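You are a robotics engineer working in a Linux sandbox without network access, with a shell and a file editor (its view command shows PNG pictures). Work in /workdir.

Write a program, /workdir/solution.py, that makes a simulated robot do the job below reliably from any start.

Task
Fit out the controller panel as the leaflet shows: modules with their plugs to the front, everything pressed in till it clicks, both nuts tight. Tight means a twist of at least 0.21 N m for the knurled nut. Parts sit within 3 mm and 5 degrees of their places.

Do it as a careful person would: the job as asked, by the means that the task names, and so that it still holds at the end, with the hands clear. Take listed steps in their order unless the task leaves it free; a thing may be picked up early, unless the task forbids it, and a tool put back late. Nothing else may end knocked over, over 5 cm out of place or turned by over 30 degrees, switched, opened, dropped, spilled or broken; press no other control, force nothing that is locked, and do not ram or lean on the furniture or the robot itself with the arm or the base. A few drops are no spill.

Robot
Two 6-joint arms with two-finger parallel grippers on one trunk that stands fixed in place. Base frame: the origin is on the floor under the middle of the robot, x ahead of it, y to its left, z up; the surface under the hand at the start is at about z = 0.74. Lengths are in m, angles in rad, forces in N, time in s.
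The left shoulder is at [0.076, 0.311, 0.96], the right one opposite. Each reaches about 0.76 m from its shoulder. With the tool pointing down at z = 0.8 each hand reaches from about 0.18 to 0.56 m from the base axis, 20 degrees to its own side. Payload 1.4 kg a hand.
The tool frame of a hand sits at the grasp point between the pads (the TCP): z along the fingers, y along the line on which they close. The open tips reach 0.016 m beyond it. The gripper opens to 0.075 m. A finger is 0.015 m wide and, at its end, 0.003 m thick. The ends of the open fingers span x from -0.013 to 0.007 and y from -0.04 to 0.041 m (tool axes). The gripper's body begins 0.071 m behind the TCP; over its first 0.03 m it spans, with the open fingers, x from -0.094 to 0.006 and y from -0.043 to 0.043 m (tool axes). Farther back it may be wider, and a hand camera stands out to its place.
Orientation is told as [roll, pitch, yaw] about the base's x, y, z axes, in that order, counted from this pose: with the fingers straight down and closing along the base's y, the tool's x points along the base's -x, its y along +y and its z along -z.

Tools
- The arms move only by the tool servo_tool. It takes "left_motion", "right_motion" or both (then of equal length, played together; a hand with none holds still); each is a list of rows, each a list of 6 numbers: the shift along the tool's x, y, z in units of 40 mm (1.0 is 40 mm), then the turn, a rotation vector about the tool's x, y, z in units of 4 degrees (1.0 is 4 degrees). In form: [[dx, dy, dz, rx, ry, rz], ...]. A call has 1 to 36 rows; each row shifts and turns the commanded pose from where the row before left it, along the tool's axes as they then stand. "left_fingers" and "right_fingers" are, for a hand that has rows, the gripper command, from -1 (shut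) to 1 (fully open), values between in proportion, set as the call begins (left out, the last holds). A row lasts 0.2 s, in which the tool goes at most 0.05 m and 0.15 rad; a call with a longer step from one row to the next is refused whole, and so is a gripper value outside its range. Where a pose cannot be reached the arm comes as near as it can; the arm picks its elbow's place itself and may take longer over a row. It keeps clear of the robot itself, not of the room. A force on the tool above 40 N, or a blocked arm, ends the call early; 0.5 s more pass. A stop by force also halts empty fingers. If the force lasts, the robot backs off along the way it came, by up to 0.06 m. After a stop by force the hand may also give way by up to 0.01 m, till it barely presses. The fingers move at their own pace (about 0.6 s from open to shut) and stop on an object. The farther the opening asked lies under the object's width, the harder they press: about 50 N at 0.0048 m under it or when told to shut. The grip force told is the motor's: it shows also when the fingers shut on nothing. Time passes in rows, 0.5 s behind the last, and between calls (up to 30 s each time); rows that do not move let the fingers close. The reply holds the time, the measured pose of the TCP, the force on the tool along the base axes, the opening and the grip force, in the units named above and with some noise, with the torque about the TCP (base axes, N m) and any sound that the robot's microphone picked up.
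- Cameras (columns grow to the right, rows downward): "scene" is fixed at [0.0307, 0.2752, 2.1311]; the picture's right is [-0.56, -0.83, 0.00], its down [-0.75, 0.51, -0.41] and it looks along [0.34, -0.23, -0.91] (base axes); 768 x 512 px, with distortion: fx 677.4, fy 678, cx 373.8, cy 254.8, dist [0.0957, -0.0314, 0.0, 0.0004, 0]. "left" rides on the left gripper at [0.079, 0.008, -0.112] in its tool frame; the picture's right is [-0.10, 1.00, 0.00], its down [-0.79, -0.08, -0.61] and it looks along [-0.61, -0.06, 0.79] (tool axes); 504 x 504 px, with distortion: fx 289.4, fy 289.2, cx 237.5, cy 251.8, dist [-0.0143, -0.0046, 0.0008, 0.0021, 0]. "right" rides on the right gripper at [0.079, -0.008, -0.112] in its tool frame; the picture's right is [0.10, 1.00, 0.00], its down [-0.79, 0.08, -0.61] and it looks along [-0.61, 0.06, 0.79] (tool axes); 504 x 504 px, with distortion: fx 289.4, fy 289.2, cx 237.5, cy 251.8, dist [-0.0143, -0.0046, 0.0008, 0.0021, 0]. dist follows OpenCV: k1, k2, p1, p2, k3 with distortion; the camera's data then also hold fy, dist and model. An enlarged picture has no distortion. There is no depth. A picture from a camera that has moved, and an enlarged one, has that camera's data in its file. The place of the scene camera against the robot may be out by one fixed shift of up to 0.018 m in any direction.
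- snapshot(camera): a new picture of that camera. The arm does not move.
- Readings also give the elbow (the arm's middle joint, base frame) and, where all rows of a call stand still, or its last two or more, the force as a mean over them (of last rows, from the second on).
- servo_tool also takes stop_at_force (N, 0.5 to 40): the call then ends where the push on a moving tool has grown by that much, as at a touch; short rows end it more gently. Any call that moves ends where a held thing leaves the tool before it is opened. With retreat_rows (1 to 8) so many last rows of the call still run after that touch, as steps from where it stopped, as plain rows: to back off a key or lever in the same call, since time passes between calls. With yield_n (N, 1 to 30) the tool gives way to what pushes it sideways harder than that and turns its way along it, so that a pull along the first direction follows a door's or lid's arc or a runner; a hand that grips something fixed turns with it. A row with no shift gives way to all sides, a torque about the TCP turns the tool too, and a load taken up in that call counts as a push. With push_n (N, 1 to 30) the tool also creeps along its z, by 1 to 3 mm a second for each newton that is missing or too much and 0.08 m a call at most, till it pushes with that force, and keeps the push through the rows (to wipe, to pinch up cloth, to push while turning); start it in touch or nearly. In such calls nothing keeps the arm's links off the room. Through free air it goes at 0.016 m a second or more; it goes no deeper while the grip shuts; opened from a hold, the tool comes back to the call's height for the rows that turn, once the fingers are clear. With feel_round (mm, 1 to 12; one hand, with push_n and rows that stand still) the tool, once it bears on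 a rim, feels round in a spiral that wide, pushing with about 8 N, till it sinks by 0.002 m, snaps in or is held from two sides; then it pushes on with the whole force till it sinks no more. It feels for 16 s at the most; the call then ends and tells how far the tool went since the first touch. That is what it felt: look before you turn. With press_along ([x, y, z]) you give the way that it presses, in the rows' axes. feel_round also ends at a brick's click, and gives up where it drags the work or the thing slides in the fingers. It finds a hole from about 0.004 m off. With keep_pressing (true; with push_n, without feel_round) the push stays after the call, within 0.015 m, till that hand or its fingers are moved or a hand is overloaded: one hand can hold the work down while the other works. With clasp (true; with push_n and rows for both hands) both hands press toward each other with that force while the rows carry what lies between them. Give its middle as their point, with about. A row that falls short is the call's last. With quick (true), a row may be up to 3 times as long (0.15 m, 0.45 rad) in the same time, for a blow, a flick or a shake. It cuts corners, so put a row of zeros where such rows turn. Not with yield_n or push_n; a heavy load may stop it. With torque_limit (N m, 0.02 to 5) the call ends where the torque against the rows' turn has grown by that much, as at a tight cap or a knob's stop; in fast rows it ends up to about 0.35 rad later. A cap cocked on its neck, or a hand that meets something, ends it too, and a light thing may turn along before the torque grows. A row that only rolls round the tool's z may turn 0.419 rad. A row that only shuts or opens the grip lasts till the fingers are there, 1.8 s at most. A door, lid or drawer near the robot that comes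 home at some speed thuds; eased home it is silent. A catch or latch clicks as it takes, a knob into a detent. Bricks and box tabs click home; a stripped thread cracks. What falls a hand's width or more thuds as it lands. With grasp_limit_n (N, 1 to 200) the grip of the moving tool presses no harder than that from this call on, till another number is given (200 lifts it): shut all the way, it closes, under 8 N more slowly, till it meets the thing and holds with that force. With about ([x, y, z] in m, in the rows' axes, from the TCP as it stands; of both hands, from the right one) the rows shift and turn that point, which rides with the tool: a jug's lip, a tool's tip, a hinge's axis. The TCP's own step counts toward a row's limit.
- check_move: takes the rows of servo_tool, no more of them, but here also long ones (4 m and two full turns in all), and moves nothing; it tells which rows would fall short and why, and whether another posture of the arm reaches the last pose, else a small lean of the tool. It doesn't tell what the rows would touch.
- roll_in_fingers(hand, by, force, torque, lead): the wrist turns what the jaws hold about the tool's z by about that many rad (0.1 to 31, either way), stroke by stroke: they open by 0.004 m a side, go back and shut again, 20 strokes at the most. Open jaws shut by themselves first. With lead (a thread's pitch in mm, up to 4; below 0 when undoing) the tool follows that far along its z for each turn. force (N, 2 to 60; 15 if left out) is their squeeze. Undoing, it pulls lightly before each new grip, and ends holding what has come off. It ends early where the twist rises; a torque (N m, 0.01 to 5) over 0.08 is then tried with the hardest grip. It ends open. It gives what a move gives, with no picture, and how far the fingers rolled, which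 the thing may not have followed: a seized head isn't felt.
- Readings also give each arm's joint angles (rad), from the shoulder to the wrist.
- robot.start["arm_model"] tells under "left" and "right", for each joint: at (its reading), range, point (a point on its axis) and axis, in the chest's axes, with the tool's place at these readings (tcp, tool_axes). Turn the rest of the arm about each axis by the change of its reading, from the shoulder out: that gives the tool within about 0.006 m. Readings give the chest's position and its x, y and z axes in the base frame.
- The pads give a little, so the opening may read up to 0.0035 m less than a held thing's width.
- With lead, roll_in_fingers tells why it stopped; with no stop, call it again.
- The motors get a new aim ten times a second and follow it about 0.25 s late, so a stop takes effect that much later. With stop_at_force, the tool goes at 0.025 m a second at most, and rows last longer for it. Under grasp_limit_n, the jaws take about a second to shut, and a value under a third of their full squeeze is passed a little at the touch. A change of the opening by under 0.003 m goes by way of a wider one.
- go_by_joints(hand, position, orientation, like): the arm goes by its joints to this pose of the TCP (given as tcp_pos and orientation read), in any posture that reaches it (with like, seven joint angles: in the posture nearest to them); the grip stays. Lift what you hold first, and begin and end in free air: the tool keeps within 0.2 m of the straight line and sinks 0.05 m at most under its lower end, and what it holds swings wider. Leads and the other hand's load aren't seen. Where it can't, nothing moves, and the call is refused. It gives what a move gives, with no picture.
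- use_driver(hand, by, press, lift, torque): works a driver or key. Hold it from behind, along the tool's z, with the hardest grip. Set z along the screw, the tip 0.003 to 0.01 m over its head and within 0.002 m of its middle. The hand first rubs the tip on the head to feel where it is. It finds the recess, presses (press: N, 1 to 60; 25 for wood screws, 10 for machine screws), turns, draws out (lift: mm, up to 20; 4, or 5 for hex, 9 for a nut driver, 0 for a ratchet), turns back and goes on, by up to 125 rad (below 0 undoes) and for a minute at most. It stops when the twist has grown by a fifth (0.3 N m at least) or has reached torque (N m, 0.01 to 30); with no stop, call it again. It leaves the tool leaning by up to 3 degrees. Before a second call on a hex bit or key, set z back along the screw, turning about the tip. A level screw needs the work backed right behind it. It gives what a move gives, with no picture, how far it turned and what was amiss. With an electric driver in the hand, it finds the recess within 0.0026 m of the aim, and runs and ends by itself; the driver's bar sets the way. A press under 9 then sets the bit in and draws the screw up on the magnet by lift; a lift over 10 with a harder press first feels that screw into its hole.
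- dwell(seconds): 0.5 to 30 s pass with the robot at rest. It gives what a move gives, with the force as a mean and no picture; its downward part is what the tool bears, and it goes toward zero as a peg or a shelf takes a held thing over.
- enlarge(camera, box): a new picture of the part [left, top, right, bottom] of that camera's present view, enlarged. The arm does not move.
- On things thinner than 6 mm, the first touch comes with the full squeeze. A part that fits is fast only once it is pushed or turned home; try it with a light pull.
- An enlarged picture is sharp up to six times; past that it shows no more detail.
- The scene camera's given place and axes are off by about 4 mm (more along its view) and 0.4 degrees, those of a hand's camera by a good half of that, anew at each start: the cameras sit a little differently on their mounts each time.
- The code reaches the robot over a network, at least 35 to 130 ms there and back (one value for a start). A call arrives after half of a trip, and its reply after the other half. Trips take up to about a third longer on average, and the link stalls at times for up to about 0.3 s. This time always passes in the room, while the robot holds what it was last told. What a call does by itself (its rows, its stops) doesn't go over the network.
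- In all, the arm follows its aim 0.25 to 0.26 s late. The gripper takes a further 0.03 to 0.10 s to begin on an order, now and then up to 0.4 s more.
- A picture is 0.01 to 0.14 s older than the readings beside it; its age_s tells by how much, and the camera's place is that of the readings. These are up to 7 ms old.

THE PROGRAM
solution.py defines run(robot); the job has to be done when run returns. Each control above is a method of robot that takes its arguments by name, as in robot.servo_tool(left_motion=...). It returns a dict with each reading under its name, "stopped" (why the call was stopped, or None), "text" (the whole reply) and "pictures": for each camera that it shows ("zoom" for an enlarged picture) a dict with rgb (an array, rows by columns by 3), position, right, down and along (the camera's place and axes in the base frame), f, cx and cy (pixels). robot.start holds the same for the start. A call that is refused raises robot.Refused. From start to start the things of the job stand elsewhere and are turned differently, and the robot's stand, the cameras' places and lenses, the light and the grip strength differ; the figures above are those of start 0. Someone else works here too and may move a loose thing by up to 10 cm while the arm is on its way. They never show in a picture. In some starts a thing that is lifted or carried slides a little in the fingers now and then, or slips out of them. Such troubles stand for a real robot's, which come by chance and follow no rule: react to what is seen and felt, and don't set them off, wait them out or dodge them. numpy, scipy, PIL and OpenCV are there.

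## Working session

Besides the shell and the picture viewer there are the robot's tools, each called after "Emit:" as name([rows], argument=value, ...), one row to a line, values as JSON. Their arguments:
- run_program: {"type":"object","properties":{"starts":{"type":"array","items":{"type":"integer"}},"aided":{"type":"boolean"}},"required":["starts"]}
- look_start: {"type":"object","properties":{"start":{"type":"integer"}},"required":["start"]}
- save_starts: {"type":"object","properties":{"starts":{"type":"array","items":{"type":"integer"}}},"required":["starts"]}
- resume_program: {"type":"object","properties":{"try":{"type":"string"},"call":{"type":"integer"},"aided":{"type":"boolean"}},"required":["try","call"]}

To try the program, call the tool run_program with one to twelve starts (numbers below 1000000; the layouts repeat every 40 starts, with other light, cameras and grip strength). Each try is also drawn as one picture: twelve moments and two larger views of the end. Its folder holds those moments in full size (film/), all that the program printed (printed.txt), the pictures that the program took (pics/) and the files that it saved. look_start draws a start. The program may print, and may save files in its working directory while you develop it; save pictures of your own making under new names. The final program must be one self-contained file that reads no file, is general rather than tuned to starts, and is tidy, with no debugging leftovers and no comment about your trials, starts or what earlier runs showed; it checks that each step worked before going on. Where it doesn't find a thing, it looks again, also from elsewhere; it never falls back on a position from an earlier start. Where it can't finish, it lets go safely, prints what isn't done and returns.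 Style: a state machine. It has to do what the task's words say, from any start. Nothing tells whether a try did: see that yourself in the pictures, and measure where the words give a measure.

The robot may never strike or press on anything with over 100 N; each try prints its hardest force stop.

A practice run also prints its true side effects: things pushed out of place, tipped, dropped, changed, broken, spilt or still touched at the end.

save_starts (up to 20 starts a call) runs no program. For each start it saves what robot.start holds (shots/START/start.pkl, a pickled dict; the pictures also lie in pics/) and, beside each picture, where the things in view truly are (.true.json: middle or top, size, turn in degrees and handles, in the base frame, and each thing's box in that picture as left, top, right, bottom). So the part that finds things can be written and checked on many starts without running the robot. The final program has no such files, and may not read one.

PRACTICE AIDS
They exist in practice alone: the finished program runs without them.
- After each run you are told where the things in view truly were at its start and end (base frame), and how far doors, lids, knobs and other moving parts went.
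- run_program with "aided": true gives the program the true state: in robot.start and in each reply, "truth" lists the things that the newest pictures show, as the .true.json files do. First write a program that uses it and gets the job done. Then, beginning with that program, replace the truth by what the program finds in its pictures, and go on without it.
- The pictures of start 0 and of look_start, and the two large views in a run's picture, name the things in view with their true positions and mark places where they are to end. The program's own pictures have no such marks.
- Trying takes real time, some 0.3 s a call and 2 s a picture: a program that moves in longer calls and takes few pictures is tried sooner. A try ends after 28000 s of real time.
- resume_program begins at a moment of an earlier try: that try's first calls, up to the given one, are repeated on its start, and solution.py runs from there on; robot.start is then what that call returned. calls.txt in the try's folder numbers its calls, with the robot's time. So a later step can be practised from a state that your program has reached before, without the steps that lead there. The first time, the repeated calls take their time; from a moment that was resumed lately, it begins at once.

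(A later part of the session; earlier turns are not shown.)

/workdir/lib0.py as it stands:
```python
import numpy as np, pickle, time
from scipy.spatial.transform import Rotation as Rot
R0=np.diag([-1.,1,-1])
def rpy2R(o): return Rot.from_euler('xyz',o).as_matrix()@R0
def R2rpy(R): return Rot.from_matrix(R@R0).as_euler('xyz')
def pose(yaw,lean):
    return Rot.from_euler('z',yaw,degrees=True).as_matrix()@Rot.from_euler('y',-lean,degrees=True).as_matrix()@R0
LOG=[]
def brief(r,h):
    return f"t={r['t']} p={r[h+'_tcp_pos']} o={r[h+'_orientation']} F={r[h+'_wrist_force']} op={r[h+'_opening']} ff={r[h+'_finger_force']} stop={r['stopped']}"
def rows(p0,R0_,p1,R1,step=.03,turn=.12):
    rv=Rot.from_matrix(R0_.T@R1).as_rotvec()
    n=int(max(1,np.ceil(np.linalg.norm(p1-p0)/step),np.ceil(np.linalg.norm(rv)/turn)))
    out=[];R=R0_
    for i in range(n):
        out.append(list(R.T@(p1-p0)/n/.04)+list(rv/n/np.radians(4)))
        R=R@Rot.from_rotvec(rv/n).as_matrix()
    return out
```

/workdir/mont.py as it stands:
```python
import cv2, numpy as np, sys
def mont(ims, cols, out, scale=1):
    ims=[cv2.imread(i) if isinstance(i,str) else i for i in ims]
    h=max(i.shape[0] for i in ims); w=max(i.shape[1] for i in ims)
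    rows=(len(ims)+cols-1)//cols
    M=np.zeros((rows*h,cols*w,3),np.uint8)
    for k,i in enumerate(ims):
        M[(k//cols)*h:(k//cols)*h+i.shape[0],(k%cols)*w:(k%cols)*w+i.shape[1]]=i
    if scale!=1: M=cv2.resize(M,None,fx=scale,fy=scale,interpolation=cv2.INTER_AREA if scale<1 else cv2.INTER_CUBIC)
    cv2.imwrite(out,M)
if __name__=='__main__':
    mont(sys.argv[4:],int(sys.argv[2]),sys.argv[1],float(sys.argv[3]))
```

```bash
cd /workdir; ls runs; head -c 6500 runs/003_start0/printed.txt | cut -c1-900; ls runs/003_start0/pics; cat runs/003_start0/calls.txt | cut -c1-200 | head -8
```

```text
001_start0
003_start0
left cmd [0.4  0.1  0.92] [ 0.    -0.175  0.   ] t=3.4 p=[0.3978, 0.1009, 0.9229] o=[-0.004, -0.173, -0.002] F=[-5.3, 3.2, -2.3] op=0.0749 ff=0.0 stop=None 3.26 []
t: 3.4
left_tcp_pos: [0.3978, 0.1009, 0.9229]
left_orientation: [-0.004, -0.173, -0.002]
left_wrist_force: [-5.3, 3.2, -2.3]
left_wrist_torque: [-0.02, -0.02, -0.04]
left_opening: 0.0749
left_finger_force: 0.0
left_joint angles: [0.513, 0.482, 0.0, 1.433, 1.073, 1.651, 0.504]
left_elbow: [0.184, 0.23, 1.1941]
right_tcp_pos: [0.2671, -0.4595, 0.9877]
right_orientation: [-0.014, 0.005, -0.005]
right_wrist_force: [-0.1, -0.3, 0.6]
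right_wrist_torque: [0.02, 0.03, 0.03]
right_opening: 0.0749
right_finger_force: 0.0
right_joint angles: [-0.559, 0.094, 0.0, 1.696, 1.347, 1.585, -0.553]
right_elbow: [0.0978, -0.324, 1.2229]
left joints allow a turn about the tool's z of: [2.618, -1.571]
chest position: [-0.0001, 0.0, 0.96]
chest axes: [[1.0, 0.0, 0.0], [0.0, 1.0, 0.0], [0.0, 0.0, 1.0]]
{'stopped': <class 'NoneType'>, 'text': <class 'str'>, 't': <class 'float'>, 'left_tcp_pos': <class 'list'>, 'left_orientation': <class 'list'>, 'left_wrist_force': <class 'list'>, 'left_wrist_torque': <class 'list'>, 'left_opening': <class 'float'>, 'left_finger_force': <class 'float'>, 'left_joint angles': <class 'list'>, 'left_elbow': <class 'list'>, 'right_tcp_pos': <class 'list'>, 'right_orientation': <class 'list'>, 'right_wrist_force': <class 'list'>, 'right_wrist_torque': <class 'list'>, 'right_opening': <class 'float'>, 'right_finger_force': <class 'float'>, 'right_joint angles': <class 'list'>, 'right_elbow': <class 'list'>, "left joints allow a turn about the tool's z of": <class 'list'>, 'chest position': <class 'list'>, 'chest axes': <class 'list'>, 'pictures': <class 'dict'>} <class 'dict'>
taken 1.3293745517730713 dict_keys(['stopped', 'text', 'taken', 'pictures'])
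2.51 times; it has an f, cx and cy of its own 0.9968781471252441 (504, 504, 3)
left cmd [0.401 0.1   0.92 ] [ 0.    -0.175  0.   ] t=4.5 p=[0.3989, 0.1002, 0.9226] o=[-0.004, -0.173, -0.002] F=[-2.8, 2.7, -1.2] op=0.0749 ff=0.0 stop=None 0.81 []
left cmd [0.402 0.1   0.92 ] [ 0.    -0.175  0.   ] t=5.3 p=[0.3992, 0.1003, 0.9223] o=[-0.004, -0.173, -0.002] F=[-2.0, 1.2, -0.9] op=0.0749 ff=0.1 stop=None 0.76 []
left cmd [0.403 0.1   0.92 ] [ 0.    -0.175  0.   ] t=6.2 p=[0.3995, 0.1009, 0.9222] o=[-0.004, -0.173, 0.0] F=[-3.0, 2.2, -0.4] op=0.0749 ff=0.0 stop=None 1.54 []
left cmd [0.404 0.1   0.92 ] [ 0.    -0.175  0.   ] t=7.0 p=[0.401, 0.1002, 0.9218] o=[-0.004, -0.173, 0.0] F=[-2.7, 1.5, -0.5] op=0.0749 ff=0.0 stop=None 0.82 []
left cmd [0.405 0.1   0.92 ] [ 0.    -0.175  0.   ] t=7.9 p=[0.4024, 0.0992, 0.9213] o=[-0.005, -0.175, 0.0] F=[-2.1, 1.4, -1.9] op=0.0749 ff=0.0 stop=None 0.78 []
left cmd [0.406 0.1   0.92 ] [ 0.    -0.175  0.   ] t=8.7 p=[0.4032, 0.0992, 0.9209] o=[-0.005, -0.175, 0.0] F=[-3.6, 2.8, -0.7] op=0.0749 ff=0.0 stop=None 0.79 []
left cmd [0.405 0.1   0.92 ] [ 0.    -0.175  0.   ] t=9.5 p=[0.4028, 0.0984, 0.9213] o=[-0.005, -0.175, -0.002] F=[-0.3, 0.8, -0.7] op=0.0749 ff=0.1 stop=None 0.8 []
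left cmd [0.404 0.1   0.92 ] [ 0.    -0.175  0.   ] t=10.4 p=[0.4034, 0.099, 0.9211] o=[-0.005, -0.175, 0.0] F=[0.5, 0.5, -0.1] op=0.0749 ff=0.0 stop=None 0.81 []
left cmd [0.403 0.1   0.92 ] [ 0.    -0.175  0.   ] t=11.2 p=[0.4028, 0.0983, 0.9212] o=[-0.005, -0.175, -0.002] F=[0.8, -0.8, 0.7] op=0.0749 ff=0.1 stop=None 1.57 []
left cmd [0.402 0.1   0.92 ] [ 0.    -0.175  0.   ] t=12.1 p=[0.403, 0.0987, 0.9211] o=[-0.005, -0.175, 0.0] F=[0.9, -1.8, 0.3] op=0.0749 ff=0.1 stop=None 0.75 []
left cmd [0.401 0.1   0.92 ] [ 0.    -0.175  0.   ] t=12.9 p=[0.4013, 0.0993, 0.9196] o=[-0.002, -0.169, -0.002] F=[1.0, -1.2, 0.7] op=0.0749 ff=0.0 stop=None 0.77 []
left cmd [0.4  0.1  0.92] [ 0.    -0.175  0.   ] t=13.7 p=[0.3995, 0.0999, 0.9181] o=[0.0, -0.164, -0.002] F=[3.9, -1.1, 1.0] op=0.0749 ff=0.0 stop=None 0.79 []
left cmd [0.4  0.1  0.92] [ 0.    -0.175  0.   ] t=14.6 p=[0.3995, 0.1, 0.918] o=[0.0, -0.164, -0.003] F=[2.7, -0.8, 0.5] op=0.0749 ff=0.1 stop=None 0.75 []
left cmd [0.4  0.1  0.92] [ 0.    -0.175  0.   ] t=15.4 p=[0.3994, 0.1, 0.918] o=[0.0, -0.164, -0.003] F=[2.0, -1.2, 1.7] op=0.0749 ff=0.0 stop=None 0.76 []
left cmd [0.4  0.1  0.92] [ 0.    -0.175  0.   ] t=16.2 p=[0.3994, 0.1, 0.918] o=[0.0, -0.164, -0.003] F=[3.4, -1.2, 0.6] op=0.0749 ff=0.1 stop=None 1.52 []
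t: 17.9
left_tcp_pos: [0.3993, 0.1, 0.918]
left_orientation: [0.0, -0.164, -0.003]
left_wrist_force: [3.4, -1.6, 0.6]
left_mean force: [2.89, -1.19, 0.57]
left_wrist_torque: [-0.01, 0.05, 0.01]
left_opening: 0.0749
left_finger_force: 0.1
left_joint angles: [0.513, 0.501, 0.0, 1.424, 1.072, 1.651, 0.504]
left_elbow: [0.188, 0.2279, 1.1912]
right_tcp_pos: [0.2671, -0.4594, 0.9877]
right_orientation: [-0.014, 0.005, -0.005]
right_wrist_force: [0.0, -0.7, -0.6]
right_mean force: [0.13, 0.17, -0.09]
right_wrist_torque: [-0.01, -0.02, 0.02]
right_opening: 0.0749
right_finger_force: 0.0
right_joint angles: [-0.559, 0.094, 0.0, 1.696, 1.347, 1.585, -0.553]
right_elbow: [0.0978, -0.324, 1.2229]
chest position: [-0.0001, 0.0, 0.96]
chest axes: [[1.0, 0.0, 0.0], [0.0, 1.0, 0.0], [0.0, 0.0, 1.0]] 1.3028814792633057
{'stopped': None, 'text': 'left hand would fall short: row 1 (row 1: joint 4 at its end (1 is at the shoulder); short by 0.296 m and 0.0 rad; no clear posture reaches the last pose from here)', 'left hand would fall short': 'row 1 (row 1: joint 4 at its end (1 is at the shoulder); short by 0.296 m and 0.0 rad; no clear posture reaches the last pose from here)', 'pictures': {}}
t: 19.4
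left_tcp_pos: [0.3993, 0.1002, 0.918]
left_orientation: [0.0, -0.164, -0.002]
left_wrist_force: [3.7, -2.1, 0.7]
left_wrist_torque: [-0.01, 0.07, -0.02]
left_opening: 0.0749
left_finger_force: 0.0
left_joint angles: [0.513, 0.501, 0.0, 1.424, 1.072, 1.651, 0.504]
left_elbow: [0.1882, 0.2279, 1.192]
right_tcp_pos: [0.3979, -0.1992, 0.922]
right_orientation: [0.009, -0.174, 0.007]
right_wrist_force: [-2.1, 0.4, 0.3]
right_wrist_torque: [0.04, 0.09, 0.05]
right_opening: 0.0749
right_finger_force: 0.2
right_joint angles: [0.274, 0.326, 0.0, 1.656, 0.986, 1.609, 0.265]
right_elbow: [0.1612, -0.2711, 1.21]
chest position: [-0.0001, 0.0001, 0.96]
chest axes: [[1.0, 0.0001, 0.0], [-0.0001, 1.0, 0.0], [0.0, 0.0, 1.0]] 1.366175651550293
000_left.json
000_left.png
000_right.json
000_right.png
000_scene.json
000_scene.png
002_left.json
002_left.png
003_zoom.json
003_zoom.png
1 3.4 s servo_tool
2 3.5 s snapshot
3 3.7 s enlarge
4 4.5 s servo_tool
5 5.3 s servo_tool
6 6.2 s servo_tool
7 7.0 s servo_tool
8 7.9 s servo_tool
```

```bash
cd /workdir; cat lib0.py > solution.py; cat >> solution.py <<'EOF'
def run(robot):
    r=robot.start
    cmd={h:(np.array(r[h+'_tcp_pos']),rpy2R(r[h+'_orientation'])) for h in ('left','right')}
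    last={}
    rec=[]
    def go(h,p,R,**k):
        p=np.array(p,float)
        r=robot.servo_tool(**{h+'_motion':rows(*cmd[h],p,R)+[[0]*6]},**k)
        cmd[h]=(p,R); last['r']=r
        rec.append(('move',h,p,R,r))
        print(h,'cmd',p,R2rpy(R).round(3),brief(r,h))
        return r
    def snap(h):
        c=robot.snapshot(camera=h)['pictures'][h]; last[h]=c
        rec.append(('pic',h,{k:v for k,v in c.items() if k!='rgb'}))
    def zoom(h,P,half):
        c=last.get(h) or robot.start['pictures'][h]
        d=np.array(P)-c['position']; z=d@c['along']
        u=c['cx']+c['f']*(d@c['right'])/z; v=c['cy']+c['f']*(d@c['down'])/z; s=c['f']*half/z
        W,H=c['rgb'].shape[1::-1]
        b=[int(max(0,u-s)),int(max(0,v-s)),int(min(W,u+s)),int(min(H,v+s))]
        try:
            z=robot.enlarge(camera=h,box=b)['pictures']['zoom']
            rec.append(('zoom',h,{k:v for k,v in z.items() if k!='rgb'}))
        except robot.Refused as e: print('refused',e)
    h='left'
    go(h,[.50,.32,.86],pose(0,5)); snap(h); zoom(h,[.48,.29,.76],.04); zoom(h,[.552,.254,.78],.05)
    go(h,[.52,.25,.84],pose(0,45)); snap(h); zoom(h,[.48,.27,.76],.04); zoom(h,[.552,.254,.78],.05)
    go(h,[.56,.10,.88],pose(0,20)); snap(h); zoom(h,[.615,.07,.76],.06); zoom(h,[.53,.12,.77],.05)
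    go(h,[.61,.03,.86],pose(0,40)); snap(h); zoom(h,[.615,.03,.76],.06); zoom(h,[.56,.0,.77],.05)
    zoom('scene',[.56,.03,.92],.15)
    go(h,[.54,.08,.84],pose(0,40)); snap(h); zoom(h,[.53,.08,.76],.05); zoom(h,[.53,.15,.78],.04)
    go(h,[.56,.08,.86],pose(-50,20)); snap(h); zoom(h,[.53,.12,.76],.05); zoom(h,[.61,.06,.76],.05)
    go(h,[.40,.13,.90],pose(0,20),left_fingers=-.3)
    h='right'
    go(h,[.40,-.02,.90],pose(80,45)); snap(h); zoom(h,[.38,.13,.93],.06); snap('left')
    go(h,[.33,-.04,.92],pose(80,45)); snap(h)
    go('left',[.35,.35,.95],pose(0,0),left_fingers=1)
    go(h,[.42,-.14,.84],pose(0,15)); snap(h); zoom(h,[.40,-.127,.76],.04);zoom(h,[.459,-.154,.76],.04)
    go(h,[.44,-.15,.81],pose(0,50)); snap(h); zoom(h,[.382,-.127,.76],.04);zoom(h,[.459,-.154,.76],.035)
    go(h,[.44,-.15,.86],pose(0,30))
    go(h,[.55,-.07,.84],pose(0,25)); snap(h); zoom(h,[.53,-.07,.765],.045);zoom(h,[.53,-.003,.78],.035)
    go(h,[.58,-.225,.84],pose(0,25)); snap(h); zoom(h,[.565,-.225,.765],.05);zoom(h,[.667,-.255,.755],.10)
    go(h,[.60,-.28,.82],pose(0,35)); snap(h); zoom(h,[.565,-.263,.765],.03);zoom(h,[.58,-.33,.745],.03);zoom(h,[.667,-.30,.755],.05)
    go(h,[.52,-.2,.83],pose(70,15)); snap(h); zoom(h,[.565,-.24,.765],.04)
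    go(h,[.35,-.35,.95],pose(0,0))
    pickle.dump(rec,open('rec.pkl','wb'))
EOF
```

```text
(no output)
```

Emit:
run_program(starts=[0])

```text
start 0: the program ran to its end; ended at 47 s after 59 calls; force stops 0; side effects: none; picture: runs/004_start0/film.png
truly, at the start (base frame, m): hold-down bar middle [0.667, -0.255, 0.754], turned -88.0 degrees; power module middle [0.552, 0.254, 0.772], turned -73.0 degrees; processor module middle [0.749, 0.301, 0.772], turned -110.0 degrees; safety module middle [0.672, 0.421, 0.772], turned -97.0 degrees; input module middle [0.653, 0.296, 0.772], turned -75.0 degrees; output module middle [0.612, 0.355, 0.772], turned -103.0 degrees; terminal plug middle [0.48, 0.363, 0.754], turned -90.0 degrees; terminal plug middle [0.48, 0.287, 0.754], turned -90.0 degrees; terminal plug middle [0.48, 0.401, 0.754], turned -90.0 degrees; terminal plug middle [0.48, 0.325, 0.754], turned -90.0 degrees; terminal plug middle [0.48, 0.249, 0.754], turned -90.0 degrees; plug-in relay middle [0.459, -0.154, 0.76], turned -67.0 degrees; plug-in relay middle [0.382, -0.127, 0.76], turned -108.0 degrees; plug-in relay middle [0.455, -0.246, 0.76], turned -84.0 degrees; plug-in relay middle [0.4, -0.228, 0.76], turned -112.0 degrees; blade fuse middle [0.565, -0.225, 0.759], turned -90.0 degrees
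truly, at the end (base frame, m): hold-down bar middle [0.667, -0.255, 0.754], turned -88.0 degrees; power module middle [0.552, 0.254, 0.772], turned -73.0 degrees; processor module middle [0.749, 0.301, 0.772], turned -110.0 degrees; safety module middle [0.672, 0.421, 0.772], turned -97.0 degrees; input module middle [0.653, 0.296, 0.772], turned -75.0 degrees; output module middle [0.612, 0.355, 0.772], turned -103.0 degrees; terminal plug middle [0.48, 0.363, 0.754], turned -90.0 degrees; terminal plug middle [0.48, 0.287, 0.754], turned -90.0 degrees; terminal plug middle [0.48, 0.401, 0.754], turned -90.0 degrees; terminal plug middle [0.48, 0.325, 0.754], turned -90.0 degrees; terminal plug middle [0.48, 0.249, 0.754], turned -90.0 degrees; plug-in relay middle [0.459, -0.154, 0.76], turned -67.0 degrees; plug-in relay middle [0.382, -0.127, 0.76], turned -108.0 degrees; plug-in relay middle [0.455, -0.246, 0.76], turned -84.0 degrees; plug-in relay middle [0.4, -0.228, 0.76], turned -112.0 degrees; blade fuse middle [0.565, -0.225, 0.759], turned -90.0 degrees
 cmd [0.56 0.1  0.88] [ 0.    -0.349  0.   ] t=7.9 p=[0.5571, 0.1037, 0.8805] o=[0.009, -0.34, -0.005] F=[1.4, -0.6, 0.2] op=0.0749 ff=0.1 stop=None
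left cmd [0.61 0.03 0.86] [ 0.    -0.698  0.   ] t=9.8 p=[0.6089, 0.031, 0.8677] o=[-0.014, -0.698, 0.004] F=[-4.2, 2.6, 0.1] op=0.0749 ff=0.0 stop=None
left cmd [0.54 0.08 0.84] [ 0.    -0.698  0.   ] t=11.8 p=[0.5342, 0.0785, 0.8289] o=[0.009, -0.674, -0.011] F=[1.3, -1.4, -1.7] op=0.0749 ff=0.0 stop=None
left cmd [0.56 0.08 0.86] [ 0.    -0.349 -0.873] t=14.7 p=[0.5568, 0.0786, 0.8589] o=[0.0, -0.337, -0.871] F=[10.1, -3.7, 0.4] op=0.0749 ff=0.1 stop=None
left cmd [0.4  0.13 0.9 ] [ 0.    -0.349  0.   ] t=17.7 p=[0.3953, 0.1352, 0.889] o=[0.012, -0.321, -0.012] F=[-1.3, 1.3, -2.9] op=0.0266 ff=0.1 stop=None
right cmd [ 0.4  -0.02  0.9 ] [ 0.    -0.785  1.396] t=21.7 p=[0.3979, -0.0225, 0.9005] o=[0.003, -0.778, 1.377] F=[-1.4, -0.6, -0.4] op=0.0749 ff=0.0 stop=None
right cmd [ 0.33 -0.04  0.92] [ 0.    -0.785  1.396] t=23.6 p=[0.3306, -0.0385, 0.9179] o=[0.011, -0.784, 1.393] F=[3.6, 1.0, 1.8] op=0.0749 ff=0.1 stop=None
left cmd [0.35 0.35 0.95] [0. 0. 0.] t=26.1 p=[0.3506, 0.3502, 0.9491] o=[0.004, -0.007, 0.002] F=[-0.5, -0.4, -0.3] op=0.0749 ff=0.0 stop=None
right cmd [ 0.42 -0.14  0.84] [ 0.    -0.262  0.   ] t=29.6 p=[0.4181, -0.1379, 0.8415] o=[0.01, -0.269, 0.012] F=[-4.0, -1.4, 0.0] op=0.0749 ff=0.0 stop=None
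right cmd [ 0.44 -0.15  0.81] [ 0.    -0.873  0.   ] t=32.0 p=[0.4434, -0.1476, 0.8147] o=[0.021, -0.878, -0.021] F=[1.1, 0.5, 0.7] op=0.0749 ff=0.1 stop=None
right cmd [ 0.44 -0.15  0.86] [ 0.    -0.524  0.   ] t=33.9 p=[0.4353, -0.1513, 0.8568] o=[-0.014, -0.518, 0.016] F=[-2.5, -0.4, -0.8] op=0.0749 ff=0.1 stop=None
right cmd [ 0.55 -0.07  0.84] [ 0.    -0.436  0.   ] t=35.7 p=[0.5523, -0.0723, 0.8458] o=[-0.005, -0.452, 0.002] F=[-9.1, -5.1, -0.8] op=0.0749 ff=0.0 stop=None
right cmd [ 0.58  -0.225  0.84 ] [ 0.    -0.436  0.   ] t=38.2 p=[0.5776, -0.226, 0.8312] o=[-0.011, -0.422, -0.005] F=[4.3, 1.3, -0.2] op=0.0749 ff=0.1 stop=None
right cmd [ 0.6  -0.28  0.82] [ 0.    -0.611  0.   ] t=40.0 p=[0.5976, -0.2805, 0.8126] o=[-0.005, -0.593, -0.004] F=[1.2, 0.5, -0.6] op=0.0749 ff=0.1 stop=None
right cmd [ 0.52 -0.2   0.83] [ 0.    -0.262  1.222] t=43.6 p=[0.5191, -0.2029, 0.8339] o=[-0.009, -0.26, 1.215] F=[-4.6, -0.6, 0.3] op=0.0749 ff=0.1 stop=None
right cmd [ 0.35 -0.35  0.95] [0. 0. 0.] t=47.0 p=[0.3529, -0.3483, 0.9481] o=[0.009, 0.002, 0.01] F=[2.2, 0.7, 0.1] op=0.0749 ff=0.0 stop=None
```

```bash
cd /workdir; d=$(ls -d runs/* | tail -1); echo $d; ls $d $d/pics/*.png | xargs -n1 basename | tr '\n' ' '
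```

```text
runs/004_start0
000_left.png 000_right.png 000_scene.png 002_left.png 003_zoom.png 004_zoom.png 007_left.png 008_zoom.png 009_zoom.png 011_left.png 012_zoom.png 013_zoom.png 015_left.png 016_zoom.png 017_zoom.png 018_zoom.png 021_left.png 022_zoom.png 023_zoom.png 025_left.png 026_zoom.png 027_zoom.png 031_right.png 032_zoom.png 033_left.png 036_right.png 040_right.png 041_zoom.png 042_zoom.png 044_right.png 045_zoom.png 046_zoom.png 050_right.png 051_zoom.png 052_zoom.png 054_right.png 055_zoom.png 056_zoom.png 058_right.png 059_zoom.png 060_zoom.png 061_zoom.png 064_right.png 065_zoom.png 004_start0: calls.txt film film.png pics printed.txt rec.pkl solution.py 
```

```bash
cd /workdir/runs/004_start0/pics; python3 ../../../mont.py ../../../v/a.png 3 1 002_left.png 003_zoom.png 004_zoom.png 007_left.png 008_zoom.png 009_zoom.png 011_left.png 012_zoom.png 013_zoom.png;  python3 ../../../mont.py ../../../v/b.png 3 1 015_left.png 016_zoom.png 017_zoom.png 021_left.png 022_zoom.png 023_zoom.png 025_left.png 026_zoom.png 027_zoom.png; python3 ../../../mont.py ../../../v/c.png 3 1 031_right.png 032_zoom.png 036_right.png 040_right.png 041_zoom.png 042_zoom.png 044_right.png 045_zoom.png 046_zoom.png;  python3 ../../../mont.py ../../../v/d.png 3 1 050_right.png 051_zoom.png 052_zoom.png 054_right.png 055_zoom.png 056_zoom.png  059_zoom.png 060_zoom.png 061_zoom.png
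```

```text
(no output)
```

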